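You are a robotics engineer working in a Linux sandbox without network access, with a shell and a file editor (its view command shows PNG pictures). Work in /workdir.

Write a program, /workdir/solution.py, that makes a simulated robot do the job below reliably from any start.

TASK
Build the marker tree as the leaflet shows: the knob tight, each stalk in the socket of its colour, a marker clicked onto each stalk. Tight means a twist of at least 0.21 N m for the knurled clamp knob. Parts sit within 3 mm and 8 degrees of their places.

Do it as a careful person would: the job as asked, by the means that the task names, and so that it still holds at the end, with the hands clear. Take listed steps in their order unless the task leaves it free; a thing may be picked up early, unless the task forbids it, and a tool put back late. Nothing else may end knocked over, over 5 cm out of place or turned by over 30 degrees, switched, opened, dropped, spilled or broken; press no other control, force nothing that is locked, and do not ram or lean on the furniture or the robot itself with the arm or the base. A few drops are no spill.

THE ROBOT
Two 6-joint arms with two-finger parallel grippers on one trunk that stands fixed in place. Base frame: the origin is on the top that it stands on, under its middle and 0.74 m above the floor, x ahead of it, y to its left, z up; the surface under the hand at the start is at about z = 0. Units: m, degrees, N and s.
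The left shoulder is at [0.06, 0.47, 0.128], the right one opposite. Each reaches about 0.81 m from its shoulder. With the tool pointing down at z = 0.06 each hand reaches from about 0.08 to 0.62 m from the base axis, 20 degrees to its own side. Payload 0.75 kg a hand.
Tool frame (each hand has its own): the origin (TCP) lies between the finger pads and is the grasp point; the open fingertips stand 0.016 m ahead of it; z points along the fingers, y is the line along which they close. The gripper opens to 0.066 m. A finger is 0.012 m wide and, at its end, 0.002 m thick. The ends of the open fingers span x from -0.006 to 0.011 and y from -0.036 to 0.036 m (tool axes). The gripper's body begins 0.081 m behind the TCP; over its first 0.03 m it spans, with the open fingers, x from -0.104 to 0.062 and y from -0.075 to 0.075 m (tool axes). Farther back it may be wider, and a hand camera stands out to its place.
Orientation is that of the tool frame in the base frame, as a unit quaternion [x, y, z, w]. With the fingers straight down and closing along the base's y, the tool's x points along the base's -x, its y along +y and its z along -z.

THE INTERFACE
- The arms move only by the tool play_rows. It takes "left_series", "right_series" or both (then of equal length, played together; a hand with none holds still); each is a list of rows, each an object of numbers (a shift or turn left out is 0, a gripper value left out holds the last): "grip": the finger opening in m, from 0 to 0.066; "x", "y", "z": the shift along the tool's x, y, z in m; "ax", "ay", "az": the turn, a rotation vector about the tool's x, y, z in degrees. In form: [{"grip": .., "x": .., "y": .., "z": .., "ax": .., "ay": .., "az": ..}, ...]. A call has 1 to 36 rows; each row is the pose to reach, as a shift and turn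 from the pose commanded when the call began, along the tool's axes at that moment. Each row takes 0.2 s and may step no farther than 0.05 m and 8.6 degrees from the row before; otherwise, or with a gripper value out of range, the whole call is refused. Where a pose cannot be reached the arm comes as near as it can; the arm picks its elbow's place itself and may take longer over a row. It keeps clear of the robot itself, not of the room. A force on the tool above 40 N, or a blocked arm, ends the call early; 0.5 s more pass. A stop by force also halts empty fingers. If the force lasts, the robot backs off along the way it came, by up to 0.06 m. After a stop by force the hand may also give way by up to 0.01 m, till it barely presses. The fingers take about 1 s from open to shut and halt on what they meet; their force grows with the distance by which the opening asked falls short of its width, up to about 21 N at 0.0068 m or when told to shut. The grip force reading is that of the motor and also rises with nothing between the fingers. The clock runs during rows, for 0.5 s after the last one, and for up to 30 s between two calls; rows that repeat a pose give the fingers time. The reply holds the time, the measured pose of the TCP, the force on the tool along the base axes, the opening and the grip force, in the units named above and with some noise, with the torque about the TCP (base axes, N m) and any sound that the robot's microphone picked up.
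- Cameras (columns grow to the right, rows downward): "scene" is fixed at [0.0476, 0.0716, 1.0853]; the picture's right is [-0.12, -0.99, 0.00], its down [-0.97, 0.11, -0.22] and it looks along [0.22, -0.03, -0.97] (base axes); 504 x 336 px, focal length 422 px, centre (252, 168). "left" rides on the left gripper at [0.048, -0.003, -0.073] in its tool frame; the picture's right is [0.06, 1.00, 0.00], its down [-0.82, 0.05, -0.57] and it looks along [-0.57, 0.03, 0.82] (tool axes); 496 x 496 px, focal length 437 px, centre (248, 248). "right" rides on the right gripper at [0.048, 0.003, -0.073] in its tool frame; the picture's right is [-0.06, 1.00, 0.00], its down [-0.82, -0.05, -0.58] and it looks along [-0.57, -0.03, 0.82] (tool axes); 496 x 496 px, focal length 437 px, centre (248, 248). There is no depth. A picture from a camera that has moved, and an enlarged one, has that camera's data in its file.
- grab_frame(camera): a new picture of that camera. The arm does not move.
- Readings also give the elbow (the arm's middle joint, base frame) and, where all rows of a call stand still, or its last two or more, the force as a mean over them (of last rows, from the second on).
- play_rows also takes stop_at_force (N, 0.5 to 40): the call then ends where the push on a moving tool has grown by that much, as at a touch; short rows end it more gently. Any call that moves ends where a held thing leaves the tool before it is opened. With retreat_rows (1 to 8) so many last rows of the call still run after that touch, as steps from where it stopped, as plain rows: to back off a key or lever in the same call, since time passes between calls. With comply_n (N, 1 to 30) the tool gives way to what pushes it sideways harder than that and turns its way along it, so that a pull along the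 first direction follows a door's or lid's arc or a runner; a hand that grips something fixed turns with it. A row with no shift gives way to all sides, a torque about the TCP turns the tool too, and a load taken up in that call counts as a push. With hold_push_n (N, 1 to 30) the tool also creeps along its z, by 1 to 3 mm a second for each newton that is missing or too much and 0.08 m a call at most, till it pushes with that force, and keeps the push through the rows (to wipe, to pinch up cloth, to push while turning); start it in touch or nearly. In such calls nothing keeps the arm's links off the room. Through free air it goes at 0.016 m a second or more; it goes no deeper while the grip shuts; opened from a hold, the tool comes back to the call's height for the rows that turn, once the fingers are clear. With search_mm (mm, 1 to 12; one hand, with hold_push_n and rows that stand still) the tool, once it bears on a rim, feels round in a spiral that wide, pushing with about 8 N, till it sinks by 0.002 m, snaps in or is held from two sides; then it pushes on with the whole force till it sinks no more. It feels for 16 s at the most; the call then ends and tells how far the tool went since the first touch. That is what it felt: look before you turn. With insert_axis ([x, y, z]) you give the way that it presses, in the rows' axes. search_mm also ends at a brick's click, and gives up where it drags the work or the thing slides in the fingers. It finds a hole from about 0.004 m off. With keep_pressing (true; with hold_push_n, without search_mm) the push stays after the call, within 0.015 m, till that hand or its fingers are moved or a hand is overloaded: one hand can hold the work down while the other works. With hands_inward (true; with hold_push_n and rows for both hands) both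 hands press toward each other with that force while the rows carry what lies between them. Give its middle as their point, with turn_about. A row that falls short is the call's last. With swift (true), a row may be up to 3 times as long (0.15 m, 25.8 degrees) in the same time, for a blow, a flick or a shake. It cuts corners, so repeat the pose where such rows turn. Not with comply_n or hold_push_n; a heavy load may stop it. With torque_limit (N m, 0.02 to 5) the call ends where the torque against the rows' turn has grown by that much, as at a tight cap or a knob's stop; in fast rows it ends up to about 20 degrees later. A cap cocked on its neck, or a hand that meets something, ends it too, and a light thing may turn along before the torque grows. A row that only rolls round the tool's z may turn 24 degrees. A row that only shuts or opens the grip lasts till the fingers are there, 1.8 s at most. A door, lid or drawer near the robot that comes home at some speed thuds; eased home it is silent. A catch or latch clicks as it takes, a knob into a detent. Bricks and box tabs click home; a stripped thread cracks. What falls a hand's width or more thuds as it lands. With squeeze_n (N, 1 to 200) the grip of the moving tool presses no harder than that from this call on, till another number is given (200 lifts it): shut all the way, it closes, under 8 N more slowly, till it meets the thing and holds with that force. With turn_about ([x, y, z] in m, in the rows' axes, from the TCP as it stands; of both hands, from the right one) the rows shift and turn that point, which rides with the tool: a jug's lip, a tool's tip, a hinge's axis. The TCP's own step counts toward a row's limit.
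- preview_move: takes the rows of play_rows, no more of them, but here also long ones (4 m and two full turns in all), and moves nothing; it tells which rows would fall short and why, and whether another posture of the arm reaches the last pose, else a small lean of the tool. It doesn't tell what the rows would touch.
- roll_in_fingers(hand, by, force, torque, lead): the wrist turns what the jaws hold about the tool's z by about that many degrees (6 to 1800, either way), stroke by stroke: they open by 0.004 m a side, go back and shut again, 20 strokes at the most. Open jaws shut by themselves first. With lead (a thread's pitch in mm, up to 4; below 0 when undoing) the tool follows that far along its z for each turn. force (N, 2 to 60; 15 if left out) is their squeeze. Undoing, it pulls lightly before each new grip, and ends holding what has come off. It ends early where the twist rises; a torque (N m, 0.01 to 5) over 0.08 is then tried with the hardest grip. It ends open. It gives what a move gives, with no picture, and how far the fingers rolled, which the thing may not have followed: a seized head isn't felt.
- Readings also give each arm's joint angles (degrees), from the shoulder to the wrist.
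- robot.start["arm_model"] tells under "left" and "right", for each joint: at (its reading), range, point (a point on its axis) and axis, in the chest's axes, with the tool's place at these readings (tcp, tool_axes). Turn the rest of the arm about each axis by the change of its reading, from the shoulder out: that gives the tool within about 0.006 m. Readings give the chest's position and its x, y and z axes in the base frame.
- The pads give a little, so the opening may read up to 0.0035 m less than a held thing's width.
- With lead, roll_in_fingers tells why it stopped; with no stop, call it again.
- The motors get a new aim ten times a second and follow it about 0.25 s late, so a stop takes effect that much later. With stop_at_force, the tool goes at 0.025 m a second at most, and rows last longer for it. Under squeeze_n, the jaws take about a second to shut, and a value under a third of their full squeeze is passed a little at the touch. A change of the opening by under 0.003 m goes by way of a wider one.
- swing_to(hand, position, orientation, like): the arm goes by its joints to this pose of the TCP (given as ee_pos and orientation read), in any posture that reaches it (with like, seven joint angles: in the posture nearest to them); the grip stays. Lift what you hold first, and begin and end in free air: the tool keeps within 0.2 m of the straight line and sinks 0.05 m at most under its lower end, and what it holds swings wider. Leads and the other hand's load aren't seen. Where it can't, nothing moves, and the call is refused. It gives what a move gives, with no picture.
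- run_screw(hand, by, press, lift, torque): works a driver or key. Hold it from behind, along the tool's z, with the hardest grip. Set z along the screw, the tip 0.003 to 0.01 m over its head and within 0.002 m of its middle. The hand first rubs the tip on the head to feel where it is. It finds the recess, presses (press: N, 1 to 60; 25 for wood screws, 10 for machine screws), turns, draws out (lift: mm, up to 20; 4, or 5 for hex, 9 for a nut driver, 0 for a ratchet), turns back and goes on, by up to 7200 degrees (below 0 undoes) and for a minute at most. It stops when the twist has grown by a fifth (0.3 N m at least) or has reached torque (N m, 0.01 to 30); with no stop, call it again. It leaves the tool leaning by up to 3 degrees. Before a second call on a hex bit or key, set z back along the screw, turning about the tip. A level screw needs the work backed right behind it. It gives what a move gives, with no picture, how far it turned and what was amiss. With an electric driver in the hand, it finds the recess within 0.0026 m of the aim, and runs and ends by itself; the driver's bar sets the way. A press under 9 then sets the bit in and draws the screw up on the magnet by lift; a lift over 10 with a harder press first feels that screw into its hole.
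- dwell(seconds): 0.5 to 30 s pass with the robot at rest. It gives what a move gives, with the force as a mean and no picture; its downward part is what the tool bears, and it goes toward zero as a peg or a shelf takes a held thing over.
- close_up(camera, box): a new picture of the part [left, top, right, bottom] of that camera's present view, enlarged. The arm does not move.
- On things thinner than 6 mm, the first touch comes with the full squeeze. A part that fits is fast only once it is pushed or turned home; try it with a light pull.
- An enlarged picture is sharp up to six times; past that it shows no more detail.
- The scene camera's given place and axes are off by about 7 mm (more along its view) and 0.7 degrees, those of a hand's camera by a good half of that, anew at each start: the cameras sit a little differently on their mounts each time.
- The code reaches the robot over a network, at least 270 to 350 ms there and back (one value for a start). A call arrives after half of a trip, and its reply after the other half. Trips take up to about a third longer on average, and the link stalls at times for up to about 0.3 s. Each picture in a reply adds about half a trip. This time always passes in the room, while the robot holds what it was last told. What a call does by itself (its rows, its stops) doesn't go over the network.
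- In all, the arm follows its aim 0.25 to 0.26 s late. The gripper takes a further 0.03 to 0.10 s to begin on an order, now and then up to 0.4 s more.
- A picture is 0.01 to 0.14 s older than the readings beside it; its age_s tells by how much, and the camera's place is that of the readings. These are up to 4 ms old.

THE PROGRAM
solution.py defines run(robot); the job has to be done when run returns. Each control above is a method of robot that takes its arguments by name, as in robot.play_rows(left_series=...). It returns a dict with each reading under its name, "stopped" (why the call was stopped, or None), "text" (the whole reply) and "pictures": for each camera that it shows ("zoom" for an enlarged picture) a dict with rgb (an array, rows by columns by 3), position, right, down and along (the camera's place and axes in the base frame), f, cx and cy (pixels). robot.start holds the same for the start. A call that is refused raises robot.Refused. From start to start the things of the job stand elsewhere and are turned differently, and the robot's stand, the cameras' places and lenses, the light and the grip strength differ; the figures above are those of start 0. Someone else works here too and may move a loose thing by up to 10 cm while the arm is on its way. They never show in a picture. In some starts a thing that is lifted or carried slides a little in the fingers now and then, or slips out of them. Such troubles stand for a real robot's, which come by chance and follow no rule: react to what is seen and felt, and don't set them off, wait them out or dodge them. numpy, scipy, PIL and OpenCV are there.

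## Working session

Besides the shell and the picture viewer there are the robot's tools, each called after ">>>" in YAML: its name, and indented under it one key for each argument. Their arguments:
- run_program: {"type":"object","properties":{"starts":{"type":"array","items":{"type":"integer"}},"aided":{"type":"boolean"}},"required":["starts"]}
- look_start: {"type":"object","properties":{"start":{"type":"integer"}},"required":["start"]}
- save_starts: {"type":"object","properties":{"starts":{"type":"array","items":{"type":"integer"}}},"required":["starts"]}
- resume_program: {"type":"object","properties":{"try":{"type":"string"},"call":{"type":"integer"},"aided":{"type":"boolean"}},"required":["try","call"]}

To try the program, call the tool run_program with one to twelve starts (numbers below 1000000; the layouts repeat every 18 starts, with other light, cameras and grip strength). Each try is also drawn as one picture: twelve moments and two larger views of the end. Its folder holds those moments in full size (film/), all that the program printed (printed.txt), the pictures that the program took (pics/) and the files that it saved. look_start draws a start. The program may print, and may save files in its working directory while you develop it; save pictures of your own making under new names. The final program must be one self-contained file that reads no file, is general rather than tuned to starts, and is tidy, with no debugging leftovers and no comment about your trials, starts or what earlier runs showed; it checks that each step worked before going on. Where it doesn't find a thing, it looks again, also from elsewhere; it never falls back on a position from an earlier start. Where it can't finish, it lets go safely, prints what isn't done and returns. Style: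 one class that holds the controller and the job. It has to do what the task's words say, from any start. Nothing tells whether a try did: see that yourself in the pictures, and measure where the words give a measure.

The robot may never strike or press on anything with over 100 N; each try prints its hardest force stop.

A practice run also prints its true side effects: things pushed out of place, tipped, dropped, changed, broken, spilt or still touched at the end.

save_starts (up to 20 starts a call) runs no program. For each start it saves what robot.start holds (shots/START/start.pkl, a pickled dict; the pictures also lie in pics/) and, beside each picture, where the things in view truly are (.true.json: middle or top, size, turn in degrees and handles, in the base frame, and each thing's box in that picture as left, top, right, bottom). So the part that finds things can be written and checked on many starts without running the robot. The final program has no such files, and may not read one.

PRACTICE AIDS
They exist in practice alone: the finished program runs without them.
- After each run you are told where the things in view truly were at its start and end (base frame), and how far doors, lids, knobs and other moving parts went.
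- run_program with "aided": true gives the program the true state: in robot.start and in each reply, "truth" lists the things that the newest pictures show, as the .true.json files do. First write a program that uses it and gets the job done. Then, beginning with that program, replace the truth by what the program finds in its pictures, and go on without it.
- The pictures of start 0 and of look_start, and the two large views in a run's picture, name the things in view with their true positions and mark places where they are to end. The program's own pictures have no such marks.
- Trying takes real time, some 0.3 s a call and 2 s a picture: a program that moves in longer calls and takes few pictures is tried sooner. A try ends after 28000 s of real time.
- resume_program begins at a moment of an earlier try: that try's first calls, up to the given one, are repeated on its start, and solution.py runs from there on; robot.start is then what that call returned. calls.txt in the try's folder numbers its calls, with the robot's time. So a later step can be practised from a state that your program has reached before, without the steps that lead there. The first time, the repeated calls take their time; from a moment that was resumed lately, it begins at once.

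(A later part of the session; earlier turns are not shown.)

```bash
cd /workdir; cat src/p2.py
```

```text
# -------------------------------------------------------------------------------------- the job

WORK_AREA = np.array([[-120, -600], [760, 600]])
ON_TABLE, LEANING = (30, 30, 0.3, 0.1, 0.1, 8), (30, 30, 10, 1, 1, 5)
UPRIGHT_CENTRES = {"foot": 16, "washer": 7, "knob": 12, "leaflet": 0, **dict.fromkeys(MARKERS, BALL_CENTRE),
                   **dict.fromkeys(SOCKETS, 32)}
GRIPS = {"cross": SimpleNamespace(width=17.8, height=5.5, pad=(2.5, 11)),
         "washer": SimpleNamespace(width=28, height=5, pad=(2.5, 12)),
         "knob": SimpleNamespace(width=29.4, height=10, pad=(0, 9)),
         **dict.fromkeys(SOCKETS, SimpleNamespace(width=14.5, height=36, pad=(2.5, 6))),
         **dict.fromkeys(MARKERS, SimpleNamespace(width=25, height=BALL_CENTRE, pad=(2.5, 7)))}
SEARCH_ORDER = ("leaflet", "foot", "cross", "rack", "knob", "washer", *MARKERS)
FINGERTIP = np.array([(-3, 0, 17), (8, 0, 17)])


def resting_poses(name):
    """The ways in which a part may rest, about the point by which it is found."""
    if name == "leaflet":
        return [turn(Z, heading) @ turn(X, 60.3) for heading in range(-105, -74, 3)]
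    poses = [shift(z=6 if name in SOCKETS else 0)]
    if name in MARKERS:
        poses += [shift(z=12.5) @ turn(Z, heading) @ turn(Y, 73.5) @ shift(z=-BALL_CENTRE) for heading in range(0, 360, 20)]
    if name in SOCKETS:
        poses += [shift(z=7.25) @ turn(Z, heading) @ turn(Y, 90) @ shift(z=-32) for heading in range(0, 360, 6)]
    return poses


def camera_frame(camera):
    return camera + " camera" if camera in SIDES else camera


def cheapest(entries):
    return min(entries, key=lambda entry: entry[0], default=(np.inf, None))


def opening_for(name):
    return GRIPS[name].width + (30 if name == "cross" else 20)


def grip_choices(name, pose, upright):
    """Lists of poses of the TCP on a part, each list with its cost; within a list the part goes to its goal alike."""
    grip = GRIPS[name]
    standing = pose[2, 2] > 0.7
    tilts = (0,) if upright else (0, 15, 25, 35, 45, -15, -25) if standing else (35, 45, 55, 65, 75, 90, -35, -45, -60, -75, -90)
    choices = []
    for tilt in tilts:
        tool = pointing_down(0, tilt) @ shift(-grip.pad[0], 0, -grip.pad[1])
        if name == "cross":
            choices += [(abs(tilt) / 15 + 2 * bool(back), [turn(Z, arm) @ shift(28, 0, grip.height) @ turn(Z, back) @ tool])
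                        for arm in range(0, 360, 90) for back in (0, 180)]
        else:
            level = 0 if standing else np.degrees(np.arctan2(pose[2, 1], pose[2, 0]))
            spins = range(0, 360, 15) if standing else (level, level + 180)
            choices.append((abs(tilt) / 15 + (tilt < 0), [shift(z=grip.height) @ turn(Z, spin) @ tool for spin in spins]))

    def off_the_ground(tool):
        lowest = carry(pose @ tool, FINGERTIP)[:, 2].min() - min(pose[2, 3], carry(pose, SKINS[name])[:, 2].min())
        return inv(pose) @ shift(z=max(1.2 - lowest, 0)) @ pose @ tool

    return sorted(((cost, [off_the_ground(tool) for tool in tools]) for cost, tools in choices), key=lambda entry: entry[0])


class Failed(Exception):
    pass


class MarkerTreeJob:
    def __init__(self, robot):
        self.robot = robot
        self.reply = robot.start
        names = [side + what for side in SIDES for what in (" offsets", " sag", "", " camera")] + ["scene", *MODELS]
        self.slots = {name: slice(6 * i, 6 * i + 6) for i, name in enumerate(names)}
        self.belief = SimpleNamespace(frames={}, errors=np.zeros(6 * len(names)), cov=np.zeros((6 * len(names),) * 2))
        self.arms = {side: SimpleNamespace(command=None, lag=np.zeros((2, 6)), seen_at=np.zeros(6), held=None)
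                     for side in SIDES}
        self.read(robot.start)
        for side in SIDES:
            self.doubt(side + " offsets", np.diag([1.2, 1.5, 1.5, 2.5, 2.5, 3.5]) ** 2)
            self.doubt(side + " sag", np.diag([0, 0.15, 0.15, 0.7, 0.7, 0]) ** 2)
            self.belief.frames[side] = SimpleNamespace(parent=None, local=np.eye(4))
            self.anchor(side + " camera", self.place(side) @ camera_mount(side), (3, 3, 3, 0.4, 0.4, 0.4), side)
        scene = robot.start["pictures"]["scene"]
        eye = shift(*np.multiply(scene["position"], 1000))
        eye[:3, :3] = Rotation.from_matrix(np.c_[scene["right"], scene["down"], scene["along"]]).as_matrix()
        self.anchor("scene", eye, (8, 8, 10, 0.7, 0.7, 0.7))

    # ----------------------------------------------------------------- what is believed to be where

    def read(self, reply):
        """Takes over the readings; the TCP's position is read more finely than the joints and refines them."""
        self.reply = reply
        for side, arm in self.arms.items():
            joints = np.delete(reply[side + "_joint angles"], 2)
            chain = linkage(side, joints)
            tip = chain.tool[:3, 3]
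            slopes = point_speeds(chain.twists, tip)
            miss = np.multiply(reply[side + "_ee_pos"], 1000) - tip
            arm.joints = joints + slopes.T @ np.linalg.solve(slopes @ slopes.T + 6 * np.eye(3), miss)
            arm.opening = 1000 * reply[side + "_gripper_width"]

    def joint_errors(self, side, joints):
        offsets, sag = (self.belief.errors[self.slots[side + what]] for what in (" offsets", " sag"))
        return offsets + sag * weight_torques(linkage(side, joints))

    def true_chain(self, side, joints):
        return linkage(side, joints + self.joint_errors(side, joints))

    def place(self, name):
        frame = self.belief.frames[name]
        if name in SIDES:
            return self.true_chain(name, self.arms[name].joints).tool @ frame.local
        return self.place(frame.parent) @ frame.local if frame.parent else frame.local

    def known(self, name):
        return name in self.belief.frames

    @staticmethod
    def freedoms(pose):
        axes = pose[:3, :3]
        return np.hstack([np.vstack([axes, 0 * axes]), twists(axes.T, pose[:3, 3])])

    def sway(self, name):
        """The twist of a frame for each number that the filter estimates."""
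        parent = self.belief.frames[name].parent
        columns = self.sway(parent) if parent else np.zeros((6, len(self.belief.errors)))
        columns[:, self.slots[name]] = self.freedoms(self.place(name))
        if name in SIDES:
            chain = self.true_chain(name, self.arms[name].joints)
            columns[:, self.slots[name + " offsets"]] = chain.twists
            columns[:, self.slots[name + " sag"]] = chain.twists * weight_torques(chain)
        return columns

    def doubt(self, name, covariance):
        slot, cov = self.slots[name], self.belief.cov
        cov[slot], cov[:, slot] = 0, 0
        cov[slot, slot] = covariance

    def anchor(self, name, pose, spread, parent=None, about=None):
        """Starts a new belief: a pose that rides on a parent, uncertain by spread along the axes of about."""
        local = inv(self.place(parent)) @ pose if parent else pose
        self.belief.frames[name] = SimpleNamespace(parent=parent, local=local)
        about = shift(*pose[:3, 3]) if about is None else about
        root = np.linalg.solve(self.freedoms(pose), self.freedoms(about)) * spread
        self.doubt(name, root @ root.T)

    def correct(self, change):
        self.belief.errors += change
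        for name, frame in self.belief.frames.items():
            frame.local = frame.local @ step(change[self.slots[name]])

    def loosen(self, side):
        """What the joint errors leave unexplained fades and renews itself as the arm moves."""
        arm, slot, cov = self.arms[side], self.slots[side], self.belief.cov
        kept = np.exp(-norm(arm.joints - arm.seen_at) / 80 - 0.02)
        arm.seen_at = arm.joints
        frame = self.belief.frames[side]
        frame.local = step(kept * between(np.eye(4), frame.local))
        cov[slot] *= kept
        cov[:, slot] *= kept
        cov[slot, slot] += (1 - kept ** 2) * np.diag([0.7, 0.7, 0.7, 0.15, 0.15, 0.15]) ** 2

    def bodies(self, view):
        bodies = {name: (self.place(name), solids) for name, solids in MODELS.items() if self.known(name)}
        side = self.belief.frames[view.camera].parent
        if side:
            bodies[side] = self.place(side), fingers(self.arms[side].opening)
        return bodies

    # --------------------------------------------------------------------------------------- seeing

    def edges(self, view, name):
        return outline(view, self.place(view.camera), self.bodies(view), name)

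    def edge_slopes(self, view, name, edges):
        """The pixels of the edges, and how fast each moves along its normal with each estimated number."""
        eye, points = self.place(view.camera), carry(self.place(name), edges.points)
        pixels, depth = project(view, eye, points), carry(inv(eye), points)[:, 2:]
        inward = -((pixels - view.centre) * edges.normals).sum(1)
        gradients = (np.c_[view.focal * edges.normals, inward] / depth) @ eye[:3, :3].T
        return pixels, np.hstack([gradients, np.cross(points, gradients)]) @ (self.sway(name) - self.sway(view.camera))

    def pixels_per_mm(self, view, name):
        return view.focal / norm(self.place(name)[:3, 3] - self.place(view.camera)[:3, 3])

    def fit(self, view, name, edges, offset, reach):
        """Draws the edges onto the picture's, beginning with a shift; returns how unlikely that correction was."""
        cov, total = self.belief.cov, np.zeros(len(self.belief.errors))
        blur = 0.3 ** 2 + (0.15 * self.pixels_per_mm(view, name)) ** 2
        for stage, width in enumerate((0, reach, reach, (reach + 2) / 2, 2.5, 2)):
            if stage in (1, 3, 5):
                edges = self.edges(view, name)
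            pixels, slopes = self.edge_slopes(view, name, edges)
            misses, found = find_edges(view, edges, pixels, width) if stage else (edges.normals @ offset, True)
            worth = found * np.where(edges.bounding, 1, 0.4) / blur / max(1, len(pixels) / 30)
            change = np.zeros_like(total)
            for tolerance in (width, width / 2, width / 4) if stage else (1e3,):
                weighted = slopes.T * (worth / (1 + ((misses - slopes @ change) / tolerance) ** 2))
                information = weighted @ slopes
                gain = inv(np.eye(len(cov)) + information @ cov)
                pull = gain @ (weighted @ misses + information @ total)
                change = cov @ pull - total
            self.correct(change)
            total += change
        self.belief.cov = (cov @ gain + gain.T @ cov) / 2
        return pull @ total

    def support(self, view, name):
        """The share of a body's edges, and of its colours, that the picture bears out."""
        edges = self.edges(view, name)
        if edges.bounding.sum() < 12:
            return 0
        misses, found = find_edges(view, edges, edges.pixels, 3)
        close = found & (abs(misses) < np.clip((3 if name == "leaflet" else 0.5) * self.pixels_per_mm(view, name), 1, 3))
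        return np.average(close, weights=edges.bounding * (1.0 + edges.sure)) * likeness(view, edges)

    def see(self, view, name):
        """Fits a body near its believed place: True if it is there, False if not, None if it is out of sight."""
        edges = self.edges(view, name)
        if edges.bounding.sum() < 14:
            return None
        _, slopes = self.edge_slopes(view, name, edges)
        spread = np.sqrt(((slopes @ self.belief.cov) * slopes).sum(1).max())
        reach = np.clip(min(2 * spread, 0.06 * np.ptp(edges.pixels, axis=0).max()), 2.5, 30)
        before, needed = self.belief, 0.8 if name in SIDES else 0.6
        for offset in [offset for _, offset in best_shifts(view, edges, min(3 * spread + 2, 130), 2)] + [np.zeros(2)]:
            self.belief = copy.deepcopy(before)
            if self.fit(view, name, edges, offset, reach) < 45 and self.support(view, name) > needed:
                return True
        self.belief = before
        return False

    def on_plane(self, view, pixels, height):
        eye = self.place(view.camera)
        rays = sight_lines(view, eye, np.reshape(pixels, (-1, 2)))
        return eye[:3, 3] + rays * (eye[2, 3] - height) / np.maximum(-rays[:, 2:], 0.05)

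    def slide_to_fit(self, view, name, pose, radius, count=1):
        """Slides a guessed pose over the table to where its edges fit best: a list of (score, pose)."""
        eye = self.place(view.camera)
        edges = outline(view, eye, {name: (pose, MODELS[name])}, name)
        if edges.bounding.sum() < 14:
            return []
        middle = carry(pose, edges.points.mean(0))
        pixel = project(view, eye, middle)
        return [(score * likeness(view, edges, offset), shift(*self.on_plane(view, pixel + offset, middle[2])[0] - middle) @ pose)
                for score, offset in best_shifts(view, edges, radius, count)]

    def guesses_by_colour(self, view, name):
        """Poses of the cross or the rack from pairs of coloured patches."""
        layout, height = (SOCKETS, 19) if name == "cross" else (RACK_HOLES, 38)
        spots = {colour: self.on_plane(view, colour_spots(view, colour), height)[:, :2] @ (1, 1j) for colour in layout}
        for first, second in itertools.combinations(layout, 2):
            start, end = complex(*layout[first]), complex(*layout[second])
            for one, other in itertools.product(spots[first], spots[second]):
                if abs(abs(other - one) - abs(end - start)) < 8 + 0.06 * abs(end - start):
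                    heading = np.angle((other - one) / (end - start))
                    origin = (one + other - (start + end) * np.exp(1j * heading)) / 2
                    yield from self.slide_to_fit(view, name, shift(origin.real, origin.imag) @ turn(Z, np.degrees(heading)), 10)

    def guesses(self, view, name):
        """Likely poses of a body anywhere in a picture, the best first."""
        def ranked(found, count):
            chosen = []
            for score, pose in sorted(found, key=lambda guess: -guess[0]):
                if (len(chosen) < count and all(norm(between(pose, other)) > 6 for _, other in chosen)
                        and self.is_free(view, name, pose)):
                    chosen.append((score, pose))
            return chosen

        if name in ("cross", "rack"):
            return ranked(self.guesses_by_colour(view, name), 4)
        rests, centre = resting_poses(name), (0, 0, UPRIGHT_CENTRES[name])
        if name in SOCKETS:
            pixels = colour_spots(view, name)
        else:
            tile = 200 if name == "leaflet" else 100
            grid = np.stack(np.meshgrid(*[np.arange(tile / 2, side, tile) for side in view.size]), -1)
            spots = [spot for spot in self.on_plane(view, grid, centre[2]) if (np.clip(spot[:2], *WORK_AREA) == spot[:2]).all()]
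            rough = [guess for x, y, _ in spots for rest in (rests[1::2] if name == "leaflet" else rests[:1])
                     for guess in self.slide_to_fit(view, name, shift(x, y) @ rest, 0.6 * tile, 3)]
            pixels = [project(view, self.place(view.camera), carry(pose, centre)) for _, pose in ranked(rough, 10)]
        fine = []
        for pixel in pixels:
            poses = [shift(*self.on_plane(view, pixel, carry(rest, centre)[2])[0, :2]) @ rest for rest in rests]
            fine += ranked([guess for pose in poses for guess in self.slide_to_fit(view, name, pose, 20 if name == "leaflet" else 6)], 2)
        return ranked(fine, 8)

    def is_free(self, view, name, pose):
        """Whether a body could be at this pose: on the table, clear of the robot and of what is known."""
        points = carry(pose, SKINS[name][::7])
        middle = points.mean(0)
        if (np.clip(middle[:2], *WORK_AREA) != middle[:2]).any() or norm(middle[:2]) < 60:
            return False
        if any(norm(middle[:2] - (60, 470 * sign)) < 95 for sign in SIDES.values()):
            return False
        eye = self.place(view.camera)[:3, 3]
        others = {other: body for other, body in self.bodies(view).items() if other != name}
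        sunk = np.any([gap(solid, carry(inv(place), points)) < 0.5 for place, solids in others.values() for solid in solids]
                      + [np.zeros(len(points), bool)], axis=0)
        hits = cast(others, eye, unit(points - eye))
        taken = (hits.depth < norm(points - eye, axis=1) - 4) | np.isin(hits.owner, ("washer", "knob", *MARKERS))
        return taken.mean() < 0.6 and sunk.mean() < 0.3

    def find(self, view, name):
        """Looks for a body all over a picture and keeps the pose that fits best."""
        before, best = self.belief, (0.62, self.belief)
        if self.known(name):
            self.belief = copy.deepcopy(before)
            self.forget(name)
        empty = self.belief
        for _, pose in self.guesses(view, name):
            self.belief = copy.deepcopy(empty)
            self.anchor(name, pose, LEANING if name == "leaflet" else ON_TABLE)
            if name == "rack":
                self.fill_rack()
            self.fit(view, name, self.edges(view, name), np.zeros(2), 7 if name == "leaflet" else 4)
            best = max(best, (self.support(view, name), self.belief), key=lambda entry: entry[0])
        self.belief = best[1]
        return self.belief is not before

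    def forget(self, name):
        for child in [other for other, frame in self.belief.frames.items() if frame.parent == name]:
            self.forget(child)
        del self.belief.frames[name]

    def fill_rack(self):
        for colour, (x, y) in RACK_HOLES.items():
            if not self.known(colour):
                self.anchor(colour, self.place("rack") @ shift(x, y, 6), (0.5, 0.5, 0.4, 0.7, 0.7, 0), "rack")
```

```bash
cd /workdir; cat src/p3.py src/p4.py src/p9.py
```

```text
    # --------------------------------------------------------------------------------------- moving

    def ask(self, control, **arguments):
        reply = getattr(self.robot, control)(**arguments)
        if "left_ee_pos" in reply:
            self.read(reply)
        return reply

    def aim_for(self, side, joints, heading):
        """The joint angles to ask for, so that sag and friction leave the arm at these when it comes from heading."""
        load = weight_torques(linkage(side, joints))
        sag, friction = self.arms[side].lag + (SAG + SAG_PER_NM * load, FRICTION + FRICTION_PER_NM * abs(load))
        return joints - sag + heading * friction

    def regain_aim(self, side):
        """Gives the arm a known aim where it stands, since rows are counted from the aim."""
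        arm = self.arms[side]
        arm.command = linkage(side, self.aim_for(side, arm.joints, 0)).tool
        self.ask("swing_to", hand=side, position=(arm.command[:3, 3] / 1000).tolist(),
                 orientation=Rotation.from_matrix(arm.command[:3, :3]).as_quat().tolist())

    def play(self, side, aims, **options):
        """Plays rows through these joint aims; False if the robot cut them short."""
        arm = self.arms[side]
        poses = [linkage(side, aim).tool for aim in aims]
        for first in range(0, len(poses), 36):
            batch = poses[first:first + 36]
            rows = [dict(zip(("x", "y", "z", "ax", "ay", "az"), (between(arm.command, pose) / ROW_UNITS).tolist()))
                    for pose in batch]
            reply = self.ask("play_rows", **{side + "_series": rows}, **options)
            arm.command = None if reply["stopped"] else batch[-1]
            if reply["stopped"]:
                return False
        return True

    def aims_along(self, side, waypoints, pace):
        """Aims that lead from here through joint waypoints, and the way each joint moves last."""
        aims, start, heading = [], self.arms[side].joints, np.zeros(6)
        for end in waypoints:
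            travel, before = end - start, heading
            heading = np.where(abs(travel) > 0.02, np.sign(travel), heading)
            chains = [linkage(side, start + share * travel) for share in (0, 0.5, 1)]
            count = int(max(max(norm(point_speeds(chain.twists, chain.tool[:3, 3]) @ travel) / pace,
                                norm(np.degrees(chain.twists[3:]) @ travel) / 7) for chain in chains)) + 1
            aims += [self.aim_for(side, start + travel * i / count, heading)
                     for i in range(int((heading == before).all()), count + 1)]
            start = end
        return aims, heading

    def follow(self, side, waypoints, pace=40, free=True):
        """Moves through joint waypoints by at most pace a row, and learns from how a free move ends."""
        arm, goal = self.arms[side], waypoints[-1]
        if arm.command is None:
            self.regain_aim(side)
        aims, heading = self.aims_along(side, waypoints, pace)
        if not self.play(side, aims + aims[-1:] * 2 + [self.aim_for(side, goal, 0)]):
            raise Failed("the arm was stopped: " + self.reply["stopped"])
        if free:
            miss = np.clip(arm.joints - goal, -0.5, 0.5) * abs(heading)
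            arm.lag += 0.2 * np.array([miss, -miss * heading])

    def readings_for(self, side, pose):
        """The joint readings at which the TCP truly has this pose; None out of reach."""
        joints = joints_for(side, pose @ inv(self.belief.frames[side].local))
        if joints is None:
            return None
        joints = joints - self.joint_errors(side, joints)
        return joints if (joints > LOWEST).all() and (joints < HIGHEST).all() else None

    def line_to(self, side, pose, spacing=8):
        start = self.place(side)
        motion = between(start, pose)
        count = int(norm(motion[:3]) / spacing) + 1
        waypoints = [self.readings_for(side, start @ step(motion * (i + 1) / count)) for i in range(count)]
        if any(joints is None for joints in waypoints):
            raise Failed("a straight move leads out of reach")
        return waypoints

    def glide(self, side, pose, pace=12, free=True):
        self.follow(side, self.line_to(side, pose, max(pace - 1, 4)), pace, free)

    def settle(self, side, pose, point=(0, 0, 0), tolerance=0.45):
        """Creeps up till a point of the tool is on its mark, mostly with the wrist, which moves most finely."""
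        arm = self.arms[side]
        aim, heading = self.aim_for(side, arm.joints, 0), np.zeros(6)
        scale = np.array([0.1, 0.1, 0.5, 0.6, 0.6, 0.6])
        for _ in range(7):
            now = self.place(side)
            miss = np.r_[carry(pose, point) - carry(now, point), now[:3, :3] @ between(now, pose)[3:]]
            if norm(miss[:2]) < tolerance and abs(miss[2]) < 1 and norm(miss[3:]) < 1.2:
                return
            columns = self.true_chain(side, arm.joints).twists
            slopes = np.vstack([point_speeds(columns, carry(now, point)), np.degrees(columns[3:])]) / scale[:, None]
            used = np.ones(6, bool)
            for least in (0.5, 1, 0):
                travel = np.linalg.lstsq(np.vstack([slopes * used, np.eye(6) / 2]), np.r_[miss / scale, np.zeros(6)])[0]
                used &= abs(travel) >= least * np.array([0.15, 0.1, 0.2, 0.04, 0.04, 0.3])
            turned = np.where(used, np.sign(travel), heading)
            aim = aim + 0.85 * travel * used + 0.8 * (self.aim_for(side, arm.joints, turned) - self.aim_for(side, arm.joints, heading))
            heading = turned
            self.play(side, [aim])

    def set_fingers(self, side, opening):
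        self.ask("play_rows", **{side + "_series": [{"grip": opening / 1000}] * 2})

    # ------------------------------------------------------------------------------------- planning

    def obstacles(self, side, without=None):
        """Rows of (point, radius) over everything that this arm must not touch."""
        skins = [carry(self.place(name), skin) for name, skin in SKINS.items()
                 if self.known(name) and name not in (without, self.arms[side].held)]
        points = np.vstack(skins + [FIXTURES])
        share = np.linspace(0, 0.7, 30)[:, None]
        pole = np.hstack([80 * Z + share * (self.place("scene")[:3, 3] - 80 * Z), 24 + 70 * share])
        other = other_side(side)
        limbs = limb_points(linkage(other, self.arms[other].joints), 6)
        return np.vstack([np.c_[points, np.ones(len(points))], pole, np.c_[limbs, np.linspace(50, 130, len(limbs))]])

    def clearance(self, side, joints, hand, obstacles, load=None):
        """The least distance of hand, forearm and load (its pose in the hand) from the table and the obstacles."""
        chain = self.true_chain(side, joints)
        limbs = limb_points(chain, 3)
        near = obstacles[norm(obstacles[:, :3] - carry(chain.tool, (0, 0, -70)), axis=1) < 210 + obstacles[:, 3]]
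        checks = [(chain.tool, hand, near), (chain.tool, HAND_BODY[:-1], np.c_[limbs, np.full(len(limbs), 28)]),
                  (chain.links[3], FOREARM, obstacles[obstacles[:, 2] > 160])]
        if load is not None:
            checks.append((chain.tool @ load, MODELS[self.arms[side].held], near))
        heights = [carry(chain.tool, solid.corners)[:, 2].min() for solid in hand]
        gaps = [min(heights[:len(HAND_BODY)]), 5 * min(heights) + 2]
        for pose, solids, spheres in checks:
            local = carry(inv(pose), spheres[:, :3])
            gaps += [np.min(gap(solid, local) - spheres[:, 3], initial=99) for solid in solids]
        return min(gaps)

    def strain(self, side, pose, hand, obstacles, room=3.5):
        """How awkward a pose of the TCP is; infinite if it is out of reach or touches something."""
        joints = self.readings_for(side, pose)
        if joints is None or joints[2] < 24 or joints[4] < 16 or max(abs(joints[3::2])) > 160:
            return np.inf
        spare = self.clearance(side, joints, hand, obstacles) - room
        if spare < 0:
            return np.inf
        return (max(0, 1 - spare / 15) ** 2 * 3 + max(0, 3 - joints[2] / 20) ** 2 + max(0, 3 - joints[4] / 15) ** 2
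                + (joints[3] / 60) ** 2 + (joints[5] / 150) ** 2)

    def travel(self, side, goal):
        """Takes the arm to these joint readings, as low as the things on the way allow."""
        arm = self.arms[side]
        hand, obstacles = HAND_BODY + finger_room(arm.opening), self.obstacles(side)
        load = self.belief.frames[arm.held].local if arm.held else None
        start = arm.joints

        def raised(joints, angle):
            return np.r_[joints[0], max(joints[1] - angle, -80), joints[2:]]

        def room(joints):
            return self.clearance(side, joints, hand, obstacles, load)

        def tightest(route):
            least = np.inf
            for begin, end in zip([start] + route, route):
                count = int(max(abs(end - begin) / (2, 2, 2, 5, 5, 5))) + 1
                for joints in np.linspace(begin, end, count + 1)[1:]:
                    allowed = min([20] + [near + max(abs(joints - rest)[:3]) / 2 - 2 for rest, near in ends])
                    least = min(least, room(joints) - allowed)
                    if least < -25:
                        return least
            return least

        ends = [(start, room(start)), (goal, room(goal))]
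        heights = [linkage(side, joints).tool[2, 3] for joints in (start, goal)]
        routes = [[goal]]
        for detour in ([], [np.r_[(start[0] + goal[0]) / 2, PARKED[1:]]], [READY]):
            for level in (60, 110, 170, 240, 330, 430):
                first, last = (raised(joints, np.degrees(max(level - height, 0) / reach_of(side, joints)))
                               for joints, height in zip((start, goal), heights))
                routes.append([first, *detour, last, goal])
        tried = []
        for route in routes:
            tried.append((tightest(route), route))
            if tried[-1][0] >= 0:
                break
        margin, route = max(tried, key=lambda entry: entry[0])
        if margin < -12:
            raise Failed("there is no clear way for the arm")
        self.follow(side, route)

    def go_to(self, side, pose):
        joints = self.readings_for(side, pose)
        if joints is None:
            raise Failed("a pose is out of reach")
        self.travel(side, joints)

    def park(self, side):
        if max(abs(self.arms[side].joints - PARKED)) > 5:
            self.travel(side, PARKED)

    def viewpoint(self, side, target, distance, wish):
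        """A free pose from which the hand's camera sees a point, as near to the wished attitude as may be."""
        hand, obstacles = HAND_BODY + finger_room(self.arms[side].opening), self.obstacles(side)
        mount = camera_mount(side)
        sight = carry(mount, distance * unit(Z - 0.17 * Y))
        tall = {name: (self.place(name), MODELS[name]) for name in ("leaflet", *SOCKETS) if self.known(name)}
        best = (np.inf, None)
        for heading, tilt in itertools.product(range(0, 360, 20), (-20, 0, 20, 40)):
            pose = shift(*target) @ pointing_down(heading, tilt) @ shift(*-sight)
            cost = (norm(between(wish, pose)[3:]) / 25) ** 2
            if cost < best[0]:
                eye = (pose @ mount)[:3, 3]
                hidden = cast(tall, eye, unit(target - eye)[None]).depth[0] < distance - 25
                best = min(best, (cost + 30 * hidden + self.strain(side, pose, hand, obstacles, 25), pose),
                           key=lambda entry: entry[0])
        return best[1]

    def plan(self, name, goals, sides=tuple(SIDES), upright=False):
        """The easiest way to take a part and bring it to one of the goals, given as (cost, pose); None if there is none."""
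        hand = HAND_BODY + finger_room(opening_for(name))
        best, here = SimpleNamespace(cost=np.inf), self.place(name)
        for side in sides:
            around, ahead = self.obstacles(side), self.obstacles(side, name)
            for extra, grips in grip_choices(name, here, upright):
                if extra < best.cost:
                    cost, grip = cheapest((self.strain(side, here @ grip, hand, around), grip) for grip in grips)
                    if extra + cost < best.cost:
                        cost += extra + self.best_goal(side, grip, goals, hand, ahead)[0]
                        if cost < best.cost:
                            best = SimpleNamespace(cost=cost, side=side, grip=grip)
        return best if np.isfinite(best.cost) else None

    def best_goal(self, side, grip, goals, hand, obstacles):
        def reachable(goal):
            return self.readings_for(side, shift(z=40) @ goal @ grip) is not None

        return cheapest((extra + self.strain(side, shift(z=4) @ goal @ grip, hand, obstacles), goal)
                        for extra, goal in goals if reachable(goal))

    # -------------------------------------------------------------------------------------- looking

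    def picture(self, camera):
        picture = self.ask("grab_frame", camera=camera)["pictures"][camera]
        if camera in SIDES:
            self.loosen(camera)
        return prepare(picture["rgb"], picture["f"], (picture["cx"], picture["cy"]), camera_frame(camera))

    def enlarged(self, camera, point, size):
        """An enlarged picture of so many pixels round a point."""
        whole = self.robot.start["pictures"][camera]
        lens = SimpleNamespace(focal=whole["f"], centre=np.array([whole["cx"], whole["cy"]]))
        middle = project(lens, self.place(camera_frame(camera)), point)
        corner = np.clip(middle - size / 2, 0, np.array(whole["rgb"].shape[1::-1]) - size).astype(int).tolist()
        picture = self.ask("close_up", camera=camera, box=corner + [edge + size for edge in corner])["pictures"]["zoom"]
        return prepare(picture["rgb"], picture["f"], (picture["cx"], picture["cy"]), camera_frame(camera))

    def overview(self):
        """The scene camera's whole view, three times enlarged, pieced together from nine tiles."""
        plain = self.ask("grab_frame", camera="scene")["pictures"]["scene"]
        height, width = plain["rgb"].shape[:2]
        whole = cv2.resize(plain["rgb"], None, fx=3, fy=3).astype(np.float32)
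        for row, column in itertools.product(range(3), repeat=2):
            area = [column * width // 3, row * height // 3, (column + 1) * width // 3, (row + 1) * height // 3]
            tile = self.ask("close_up", camera="scene", box=area)["pictures"]["zoom"]["rgb"]
            part = whole[3 * area[1]:3 * area[3], 3 * area[0]:3 * area[2]]
            part[:] = cv2.resize(tile, part.shape[1::-1]) * (part.mean((0, 1)) / tile.mean((0, 1)))
        return prepare(whole, 3 * plain["f"], (3 * plain["cx"], 3 * plain["cy"]), "scene")

    def look(self, side, names):
        """Takes a picture with a hand's camera and fits these bodies; returns it with what was borne out."""
        view = self.picture(side)
        view.seen = {name: self.see(view, name) for name in names if self.known(name)}
        return view

    def look_at(self, side, target, distance, wish, names):
        pose = self.viewpoint(side, target, distance, wish)
        if pose is None:
            return None
        self.park(other_side(side))
        self.go_to(side, pose)
        return self.look(side, names)

    def find_missing(self, view, names):
        for name in names:
            if not self.known(name) and not self.find(view, name) and name in MARKERS:
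                break

    def facing(self, side, target, swerve=0):
        return pointing_down(np.degrees(np.arctan2(target[1] - 470 * SIDES[side], target[0] - 60)) + swerve)

    def survey(self):
        """Finds the things, and learns the errors of each arm and camera from several looks at them."""
        for side in SIDES:
            arm = self.arms[side]
            self.follow(side, [np.r_[arm.joints[0], arm.joints[1] - 20, arm.joints[2:]], PARKED])
        self.find_missing(self.overview(), SEARCH_ORDER)
        for side in ("right", "left"):
            foot = self.place("foot")[:3, 3] + 30 * Z
            own = np.array([260, 270 * SIDES[side], 0])
            for target, distance, swerve in ((foot, 330, 0), (foot, 250, 65), (foot, 250, -65), (own, 330, 0)):
                view = self.look_at(side, target, distance, self.facing(side, target, swerve), (side, *SEARCH_ORDER[1:]))
                if view:
                    self.find_missing(view, SEARCH_ORDER)


def run(robot):
    MarkerTreeJob(robot).run()
```

```bash
cd /workdir; cat dev/build.sh dev/tail.py dev/j1.py dev/t0.py dev/t5.py dev/m.py dev/ed.py
```

```text
#!/bin/bash
cd /workdir; if [ -z "$1" ]; then cat src/p?.py > solution.py; else cat src/p[1-8].py dev/tail.py dev/$1.py > solution.py; fi; python3 -m py_compile solution.py

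# ---- development wrapper
import pickle, time, os, sys, traceback
np.set_printoptions(precision=1,suppress=True,linewidth=200)
class Dev(MarkerTreeJob):
    def __init__(s,robot):
        s.out=open('dev.txt','w');s.log=[('start',{},robot.start)];s.n=0;s.npic=0;s.moves=[];s.view=None;s.t0=time.time()
        super().__init__(robot)
    def say(s,*a): print('[%d t%.0f r%.0f]'%(s.n,s.reply['t'],time.time()-s.t0),*a,file=s.out,flush=True)
    def flush(s):
        if s.view is not None:
            v=s.view;s.view=None;k=2 if v.size[0]<600 else 1
            im=cv2.resize(np.clip(v.rgb,0,255).astype(np.uint8),None,fx=k,fy=k,interpolation=cv2.INTER_CUBIC).copy()
            for name in s.bodies(v):
                if name=='leaflet' and k==2: continue
                e=s.edges(v,name)
                if not len(e.pixels): continue
                m,f=find_edges(v,e,e.pixels,2.5)
                for a,ok,b in zip(e.pixels,f&(abs(m)<1.2),e.bounding):
                    cv2.circle(im,(int((a[0]*k-.5)*16),int((a[1]*k-.5)*16)),18,(0,255,0) if ok else (255,0,255) if b else (0,160,255),-1,cv2.LINE_AA,4)
            cv2.imwrite('o%03d.jpg'%v.n,im[...,::-1],[1,85])
    def ask(s,control,**kw):
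        s.flush();r=super().ask(control,**kw);s.n+=1;s.log.append((control,kw,r))
        x=[l for l in r['text'].split('\n') if not l.startswith(('left_','right_','chest','t:','left joints','right joints'))]
        if control not in('grab_frame','close_up') and (any(x) or r.get('stopped')): s.say(control,r.get('stopped') or '',' | '.join(x)[:400])
        return r
    def keep(s,v): v.n=s.n;s.view=v;return v
    def picture(s,c):
        v=s.keep(super().picture(c))
        if c in SIDES: v.state=s.state();pickle.dump(v.state,open('s%03d.pkl'%s.n,'wb'))
        return v
    def enlarged(s,*a): return s.keep(super().enlarged(*a))
    def overview(s): return s.keep(super().overview())
    def state(s): return copy.deepcopy({k:v for k,v in vars(s).items() if k not in('robot','out','log','n','npic','moves','view','t0','reply')})
    def mark(s,tag): s.say('MARK',tag);pickle.dump(s.state(),open('m_%s.pkl'%tag.replace(' ','_'),'wb'))
    def load(s,f): vars(s).update(pickle.load(open(f,'rb')));s.read(s.robot.start)
    def support(s,v,n): s.sup=super().support(v,n);return s.sup
    def fit(s,*a): s.chi=super().fit(*a);return s.chi
    def see(s,v,n,*a,**k):
        rel=lambda:(inv(s.place(v.camera))@s.place(n))
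        s.sup=s.chi=-1;a0=rel();r=super().see(v,n,*a,**k)
        if r is not None: s.say('  see',v.camera[0],n,r,'sup %.2f chi %.0f'%(s.sup,s.chi),between(a0,rel()),s.place(n)[:3,3])
        return r
    def find(s,v,n):
        r=super().find(v,n);s.say('  find',v.camera[0],n,r,*((s.place(n)[:3,3],'tilt %.0f'%angle_between(s.place(n)[:3,2],Z),'sup %.2f'%s.support(v,n)) if r else ()));return r
    def follow(s,side,w,pace=40,free=True):
        a=s.arms[side];q0=a.joints;lag=a.lag.copy();super().follow(side,w,pace,free)
        s.moves.append((side,q0,w[-2] if len(w)>1 else q0,w[-1],a.joints,lag,free,pace))
        s.say('move',side[0],len(w),'q',w[-1],'err',np.array2string(a.joints-w[-1],precision=2),linkage(side,a.joints).tool[:3,3]-linkage(side,w[-1]).tool[:3,3])
    def report(s):
        for side in SIDES: s.say(side,'offsets',s.belief.errors[s.slots[side+' offsets']],'sag',np.array2string(s.belief.errors[s.slots[side+' sag']],precision=2),'cam',s.belief.errors[s.slots[side+' camera']],'lag',np.array2string(s.arms[side].lag.ravel(),precision=2))
        s.say(*[f'{n}:{s.place(n)[:3,3]}' for n in MODELS if s.known(n)])
def run(robot):
    d=Dev(robot)
    try: job(d)
    except Exception: print(traceback.format_exc()[-1500:]);d.say(traceback.format_exc())
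    finally:
        d.flush();d.report();pickle.dump(d.log,open('log.pkl','wb'));pickle.dump(d.moves,open('moves.pkl','wb'))
def job(d):
    d.survey();d.mark('surveyed')
    side='left';top=carry(d.place('foot'),(0,0,55))
    for sw,tilt in ((0,0),(40,-20)):
        d.look_at(side,top,150,d.facing(side,top,sw)@turn(Y,-tilt),['foot']);v=d.enlarged(side,top,124)
    rng=np.random.default_rng(1)
    for side,P in (('left',(250,250,200)),('left',(330,20,200)),('right',(150,-250,220)),('right',(330,-20,220))):
        d.park(other_side(side))
        T=shift(*P)@d.facing(side,P)@turn(Y,-rng.choice([0,25]));d.go_to(side,T)
        for k in range(7):
            G=shift(*rng.normal(size=3)*[12,4,1.5][k%3])@T if k%3==0 else shift(*rng.normal(size=3)*[12,4,1.5][k%3])@G
            d.glide(side,G);n=d.n;e=d.place(side)[:3,3]-G[:3,3];d.settle(side,G);d.say('SETTLE',e,d.n-n,d.place(side)[:3,3]-G[:3,3])
import sys,time,pickle,glob,json
sys.path.insert(0,'/workdir/dev')
exec(''.join(open(f).read() for f in sorted(glob.glob('/workdir/src/p?.py'))))
np.set_printoptions(precision=1,suppress=True,linewidth=170)
def overlay(j,view,names=None,k=1):
    im=cv2.resize(view.rgb,None,fx=k,fy=k,interpolation=cv2.INTER_CUBIC).copy()
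    for name in names or j.bodies(view):
        e=j.edges(view,name)
        if not len(e.pixels): continue
        m,f=find_edges(view,e,e.pixels,2.5)
        for a,ok,b in zip(e.pixels,f&(abs(m)<1.2),e.bounding):
            cv2.circle(im,(int((a[0]*k-.5)*16),int((a[1]*k-.5)*16)),11,(0,255,0) if ok else (255,0,255) if b else (0,160,255),-1,cv2.LINE_AA,4)
    return im
def truth(s):
    T={}
    for f in glob.glob(f'/workdir/shots/{s%18}/pics/*.true.json'):
        for t in json.load(open(f))['things']: T[(t['name'],tuple(t['centre']))]=t
    return list(T.values())
def stitch(L):
    pics=[list(x['pictures'].values())[0] for n,kw,x in L[1:] if x.get('pictures')]
    whole=cv2.resize(pics[0]['rgb'],None,fx=3,fy=3).astype(np.float32)
    for p in pics[1:]:
        x,y=int(756-p['cx']),int(504-p['cy']);part=whole[y:y+336,x:x+504]
        part[:]=p['rgb']*(part.mean((0,1))/p['rgb'].mean((0,1)))
    return prepare(np.clip(whole,0,255).astype(np.uint8),pics[1]['f'],(756,504),'scene')
def at(run,n):
    d=glob.glob(f'/workdir/runs/{run}*')[0];L=pickle.load(open(d+'/log.pkl','rb'))
    j=MarkerTreeJob(SimpleNamespace(start=L[0][2]));vars(j).update(pickle.load(open(d+'/s%03d.pkl'%n,'rb')))
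    c=L[n][1]['camera'];p=L[n][2]['pictures'][c];j.log=L
    return j,prepare(p['rgb'],p['f'],(p['cx'],p['cy']),camera_frame(c))
exec(open('/workdir/dev/t0.py').read())
def setup(s):
    j=MarkerTreeJob(SimpleNamespace(start=pickle.load(open(f'/workdir/shots/{s}/start.pkl','rb'))))
    for a in j.arms.values(): a.joints=PARKED.copy()
    m=iter(MARKERS);seen=[]
    for t in truth(s):
        x,y,z=np.array(t['centre'])*1000;T=shift(x,y)@turn(Z,t['yaw']);n=t['name']
        if any(n==a and abs(x-b)+abs(y-c)<5 for a,b,c in seen): continue
        seen.append((n,x,y))
        if n=='reflecting marker': j.anchor(next(m),T@(shift(z=z-16) if t['tilt']<30 else resting_poses(MARKERS[0])[1]),ON_TABLE)
        elif 'cross' in n: j.anchor('cross',T@shift(-6.5,-4),ON_TABLE)
        elif n=='leaflet': j.anchor(n,T@shift(y=-96.5)@turn(X,60.3),ON_TABLE)
        elif n.split()[-1] in MODELS: j.anchor(n.split()[-1],T,ON_TABLE)
    j.fill_rack();return j
def show(j,n,goals,**kw):
    if not j.known(n): return f'{n[:3]}:?',None
    p=j.plan(n,goals,**kw)
    if p is None: return f'{n[:3]}:NONE',goals[0][1]
    g=j.best_goal(p.side,p.grip,goals,HAND_BODY+finger_room(opening_for(n)),j.obstacles(p.side,n))[1]
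    return f'{n[:3]}:{p.side[0]}{np.degrees(np.arcsin(p.grip[2,0]*-1)):.0f}/{p.cost:.1f}',g
spin=lambda T:[(0,T@turn(Z,a)) for a in range(0,360,15)]
if __name__=='__main__':
  for s in map(int,sys.argv[1:]):
    j=setup(s);F=j.place('foot');out=[];t=time.time()
    goals=[F@shift(z=POST_TOP)@turn(Z,a) for a in range(0,360,90)]
    goals=[(max(0,max(norm(carry(g,(x,y,0))[:2]-(60,-470)) for x,y in SOCKETS.values())-560)/15,g) for g in goals]
    o,g=show(j,'cross',goals);out.append(o);C=g if g is not None else goals[0][1];j.anchor('cross',C,ON_TABLE)
    for n,T,kw in [('washer',C@shift(z=10),{}),('knob',C@shift(z=19),dict(upright=True))]+[(c,C@shift(*xy,6),{}) for c,xy in SOCKETS.items()]+[(m,C@shift(*xy,STALK_LENGTHS[c]),{}) for m,(c,xy) in zip(MARKERS,SOCKETS.items())]:
        o,g=show(j,n,spin(T),**kw);out.append(o);j.anchor(n,T,ON_TABLE)
    print(s,*out,'%.0fs'%(time.time()-t),flush=True)
import sys,glob
sys.path.insert(0,'/workdir/dev')
from mont import mont
d=glob.glob(f'/workdir/runs/{sys.argv[1]}*')[0];fs=[]
for x in sys.argv[2].split(','):
    fs+=[f'{d}/o{int(x):03d}.jpg'] if x.isdigit() else sorted(glob.glob(f'{d}/pics/{int(x[1:]):03d}_*.png'))[:1] if x[0]=='p' else glob.glob(f'{d}/film/*')[:0]+[sorted(glob.glob(f'{d}/film/*.png'))[int(x[1:])]]
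mont(fs,'/workdir/v/m.png',int(sys.argv[3]) if len(sys.argv)>3 else 2,int(sys.argv[4]) if len(sys.argv)>4 else 740)
def rep(f,a,b,n=1):
    f='/workdir/src/'+f;s=open(f).read()
    assert s.count(a)==n,(s.count(a),a[:60])
    open(f,'w').write(s.replace(a,b))
def between(f,a,b,new):
    f='/workdir/src/'+f;s=open(f).read()
    assert s.count(a)==1,(s.count(a),a[:60])
    i=s.index(a);k=s.index(b,i+len(a)) if b else len(s)
    open(f,'w').write(s[:i]+new+s[k:])
```

```bash
cd /workdir; ls runs; ls runs/008_start13 | head -60; ls start0/pics; cat runs/008_start13/dev.txt | cut -c1-200 | tail -60
```

```text
002_start13
003_start13
004_start13
005_start13
006_start13
007_start12
007_start16
007_start3
007_start5
007_start7
007_start9
008_start13
008_start16
calls.txt
dev.txt
film
film.png
log.pkl
m_surveyed.pkl
moves.pkl
o014.jpg
o016.jpg
o018.jpg
o020.jpg
o022.jpg
o025.jpg
o027.jpg
o029.jpg
o031.jpg
o033.jpg
o034.jpg
o036.jpg
o037.jpg
pics
printed.txt
s016.pkl
s018.pkl
s020.pkl
s022.pkl
s025.pkl
s027.pkl
s029.pkl
s031.pkl
s033.pkl
s036.pkl
solution.py
000_left.json
000_left.png
000_right.json
000_right.png
000_scene.json
000_scene.png
[134 t295 r244] move r 1 q [ 68.6 -21.4 118.3   3.1  81.5   6.6] err [ 0.01 -0.    0.    0.01 -0.08  0.  ] [0.  0.3 0. ]
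[135 t297 r246] move r 1 q [ 68.5 -21.4 118.3   3.1  81.4   6.6] err [-0.13 -0.02  0.04 -0.02 -0.06  0.  ] [ 0.6 -0.2 -0.1]
[136 t299 r247] move r 1 q [ 68.4 -21.4 118.3   3.3  81.4   6.6] err [ 0.11  0.01  0.01 -0.17 -0.08  0.  ] [ 0.2  0.1 -0.1]
[136 t299 r247] SETTLE [-0.2  0.4  0.2] 3 [ 0.2  0.2 -0. ]
[137 t301 r248] move r 3 q [ 68.5 -26.5 118.5   3.2  86.4   6.5] err [ 0.11 -0.02  0.2  -0.07  0.1   0.11] [-0.6 -1.  -1. ]
[138 t303 r250] move r 1 q [ 68.6 -26.5 118.6   3.   86.3   6.6] err [ 0.12 -0.01  0.02 -0.14 -0.1   0.  ] [ 0.1  0.2 -0.1]
[138 t303 r250] SETTLE [-0.5 -1.  -1. ] 1 [ 0.1  0.2 -0.1]
[139 t306 r252] move r 1 q [58.3 15.4 75.9  3.2 61.8  4.9] err [-0.03  0.1  -0.51  0.24  0.29 -0.14] [0.1 1.  2.2]
[140 t308 r253] move r 1 q [59.1 15.4 74.2  2.8 63.5  5.8] err [ 0.14 -0.06 -0.    0.11 -0.27 -0.02] [-1.   1.5  1. ]
[141 t310 r254] move r 1 q [59.1 15.3 74.2  2.8 63.5  5.8] err [ 0.13 -0.03  0.02 -0.03  0.08  0.1 ] [-1.2  0.2 -0. ]
[142 t312 r255] move r 1 q [59.1 15.4 74.2  2.8 63.5  5.9] err [ 0.13 -0.08  0.04 -0.1  -0.28  0.  ] [-0.4  0.9  0.9]
[143 t314 r256] move r 1 q [59.2 15.3 74.3  2.7 63.4  5.9] err [-0.02  0.   -0.05 -0.01  0.05  0.  ] [ 0.2 -0.1  0.2]
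[144 t316 r258] move r 1 q [59.2 15.4 74.2  2.5 63.4  5.9] err [-0.01 -0.04  0.03  0.2   0.41  0.  ] [-1.2 -1.  -0.5]
[145 t317 r258] move r 1 q [59.2 15.3 74.2  2.5 63.4  5.9] err [ 0.01  0.02 -0.04  0.07 -0.21  0.  ] [0.1 0.9 0.4]
[146 t319 r260] move r 1 q [59.2 15.4 74.2  2.5 63.5  5.9] err [-0.   -0.01  0.01  0.11 -0.24  0.  ] [0.1 0.8 0.4]
[146 t319 r260] SETTLE [-1.   1.5  1. ] 6 [0.1 0.8 0.7]
[147 t321 r261] move r 1 q [59.9 14.9 73.9  2.4 64.2  6.7] err [ 0.06 -0.03  0.16 -0.21  0.03  0.1 ] [-0.2 -0.6 -0.9]
[148 t323 r262] move r 1 q [59.9 14.9 74.1  2.2 64.   6.8] err [ 0.   -0.02  0.    0.    0.11  0.  ] [-0.2 -0.3 -0. ]
[149 t325 r263] move r 1 q [59.9 14.9 74.   2.2 64.2  6.8] err [-0.05  0.04  0.05  0.25 -0.08  0.  ] [-0.2  0.3 -0.5]
[150 t327 r265] move r 1 q [59.9 14.9 74.1  2.4 64.1  6.8] err [-0.01  0.   -0.02  0.11  0.05  0.  ] [-0.3  0.1  0.1]
[150 t327 r265] SETTLE [-0.2 -0.6 -0.8] 3 [-0.3  0.1 -0.4]
[151 t328 r266] move r 1 q [59.9 14.7 74.1  2.4 64.3  6.7] err [-0.25  0.04  0.02  0.07  0.05 -0.17] [ 1.7 -1.1 -0.5]
[152 t330 r267] move r 1 q [59.9 14.7 74.1  2.4 64.4  6.7] err [-0.08 -0.05  0.05  0.03 -0.08 -0.11] [ 0.6 -0.3  0.3]
[153 t332 r269] move r 1 q [59.8 14.7 74.2  2.6 64.3  6.6] err [ 0.01 -0.02 -0.   -0.2   0.    0.  ] [ 0.5 -0.3  0.2]
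[154 t334 r270] move r 1 q [59.8 14.6 74.2  2.6 64.3  6.6] err [ 0.    0.01 -0.05 -0.18  0.05  0.  ] [ 0.5 -0.3  0.2]
[155 t336 r271] move r 1 q [59.8 14.6 74.1  2.6 64.3  6.6] err [ 0.01  0.03 -0.02  0.23 -0.03  0.  ] [-0.6  0.6 -0. ]
[156 t338 r273] move r 1 q [59.8 14.7 74.1  2.6 64.3  6.6] err [-0.01 -0.05  0.02 -0.15 -0.07  0.  ] [ 0.6 -0.2  0.4]
[157 t339 r275] move r 1 q [59.8 14.6 74.1  2.6 64.3  6.6] err [-0.02 -0.   -0.03  0.11 -0.07  0.  ] [0.1 0.3 0.3]
[157 t339 r275] SETTLE [ 1.7 -1.1 -0.5] 6 [0.  0.3 0.7]
[158 t342 r277] move r 3 q [58.6 17.7 73.2  3.  62.1  5.3] err [ 0.15 -0.18  0.17 -0.    0.03  0.25] [-1.7 -0.1  0.5]
[159 t343 r278] move r 1 q [58.6 17.8 73.2  3.  62.1  5.4] err [-0.11 -0.15  0.13  0.12 -0.05  0.04] [ 0.3 -0.7  0.6]
[160 t345 r280] move r 1 q [58.5 17.7 73.3  3.3 62.1  5.4] err [-0.01  0.03  0.02 -0.   -0.    0.  ] [ 0.1 -0.1 -0.4]
[161 t347 r282] move r 1 q [58.6 17.7 73.4  3.  62.1  5.4] err [ 0.15  0.   -0.01 -0.41 -0.01  0.2 ] [-0.1  0.1  0. ]
[161 t347 r282] SETTLE [-1.6 -0.1  0.5] 3 [-0.2 -0.1 -0.7]
[162 t349 r283] move r 1 q [59.2 17.  74.7  2.7 61.4  6. ] err [-0.01 -0.17  0.2  -0.09 -0.23  0.06] [ 0.2 -0.4  0.6]
[163 t351 r285] move r 1 q [59.2 17.  74.7  2.7 61.4  6.1] err [-0.03 -0.07  0.06  0.26  0.28  0.  ] [-1.1 -0.7 -0.2]
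[164 t353 r287] move r 1 q [59.2 16.9 74.7  2.8 61.3  6.1] err [ 0.    0.01  0.   -0.12 -0.14  0.  ] [0.5 0.2 0.1]
[165 t354 r288] move r 1 q [59.2 17.  74.7  2.7 61.3  6.1] err [-0.   -0.01  0.   -0.   -0.13  0.  ] [0.2 0.3 0.3]
[166 t356 r291] move r 1 q [59.2 16.9 74.8  2.7 61.3  6.1] err [-0.   -0.01 -0.    0.   -0.12  0.  ] [0.2 0.3 0.3]
[167 t358 r293] move r 1 q [59.2 16.9 74.7  2.7 61.3  6.1] err [ 0.    0.    0.    0.   -0.12  0.  ] [0.2 0.3 0.2]
[168 t360 r295] move r 1 q [59.2 16.9 74.7  2.7 61.3  6.1] err [-0.01 -0.04 -0.01 -0.    0.19  0.  ] [-0.3 -0.6  0.2]
[168 t360 r295] SETTLE [ 0.3 -0.4  0.6] 6 [ 0.1 -0.8  0.6]
[169 t362 r297] move r 1 q [59.1 17.2 74.9  2.8 61.   5.9] err [ 0.08 -0.09  0.34 -0.05  0.02  0.08] [-1.2 -0.8 -1.5]
[170 t364 r298] move r 1 q [59.2 17.2 74.8  2.7 61.   6. ] err [ 0.01  0.29 -0.43  0.    0.21  0.  ] [ 0.4  1.1 -0.2]
[171 t365 r300] move r 1 q [59.2 17.3 74.6  2.7 61.3  6. ] err [-0.05 -0.08 -0.12  0.08 -0.08  0.  ] [0.4 0.3 1.6]
[172 t367 r302] move r 1 q [59.2 17.2 74.8  2.6 61.1  6. ] err [ 0.01  0.01 -0.08  0.17  0.1   0.  ] [-0.6  0.3  0.3]
[173 t369 r303] move r 1 q [59.2 17.3 74.8  2.6 61.2  6. ] err [-0.01 -0.02  0.08  0.2   0.1   0.  ] [-0.7 -0.3 -0.4]
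[174 t371 r305] move r 1 q [59.2 17.2 74.8  2.6 61.1  6. ] err [ 0.03  0.02 -0.07 -0.13  0.11  0.  ] [ 0.1 -0.1  0.1]
[174 t371 r305] SETTLE [-1.1 -0.9 -1.4] 5 [ 0.1 -0.1  0. ]
[175 t373 r307] move r 2 q [60.6 15.9 73.6  2.1 63.6  7.4] err [ 0.1  -0.12  0.43  0.11 -0.11  0.16] [-1.7 -0.5 -1.6]
[176 t375 r308] move r 1 q [60.6 15.9 73.6  1.8 63.6  7.6] err [-0.01  0.01  0.18  0.07 -0.22  0.  ] [-0.   0.2 -0.9]
[177 t376 r310] move r 1 q [60.6 15.9 73.6  1.9 63.6  7.6] err [-0.04 -0.06 -0.17  0.03 -0.02  0.  ] [0.4 0.3 1.7]
[178 t378 r312] move r 1 q [60.6 15.9 73.6  2.  63.5  7.6] err [ 0.04 -0.    0.26 -0.06  0.06 -0.1 ] [-0.6 -0.8 -1.8]
[179 t380 r314] move r 1 q [60.6 15.9 73.6  1.9 63.6  7.5] err [-0.04 -0.01 -0.08 -0.07  0.01  0.  ] [ 0.6 -0.1  0.6]
[180 t382 r315] move r 1 q [60.6 15.9 73.5  2.  63.6  7.5] err [-0.02  0.01 -0.05 -0.09  0.03  0.  ] [ 0.4 -0.1  0.2]
[181 t384 r317] move r 1 q [60.6 15.9 73.7  2.  63.4  7.5] err [ 0.02 -0.05  0.18 -0.12 -0.2   0.  ] [ 0.2 -0.1 -0.5]
[181 t384 r317] SETTLE [-1.6 -0.4 -1.6] 6 [ 0.2 -0.1 -0.4]
[181 t384 r317] left offsets [-0.   0.7 -1.1 -1.   2.1 -0.3] sag [ 0.   -0.03 -0.02 -0.03  0.32  0.  ] cam [-0.3  5.1  1.2  0.4  0.1 -0.3] lag [ 0.01 -0.02  0.07  0.03  0.05 -0.19 -0.07 -0.09 -0.35 -0
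[181 t384 r317] right offsets [ 0.8  0.1 -1.9 -3.1  3.5 -5.1] sag [ 0.    0.07 -0.05  0.27  0.15  0.  ] cam [ 2.3 -4.5 -1.5  0.1 -0.3  0.1] lag [ 0.05 -0.18  0.28  0.07 -0.02 -0.03 -0.18 -0.22 -0.35 -
[181 t384 r317] foot:[196.7  21.7   0.6] cross:[243.8 414.5   0.3] washer:[328.  249.   -0.5] knob:[308.2  24.4  -0.2] rack:[ 150.3 -201.1   -0.5] leaflet:[442.9  23.5   9.5] red:[ 183.  -227.4    5.5
```

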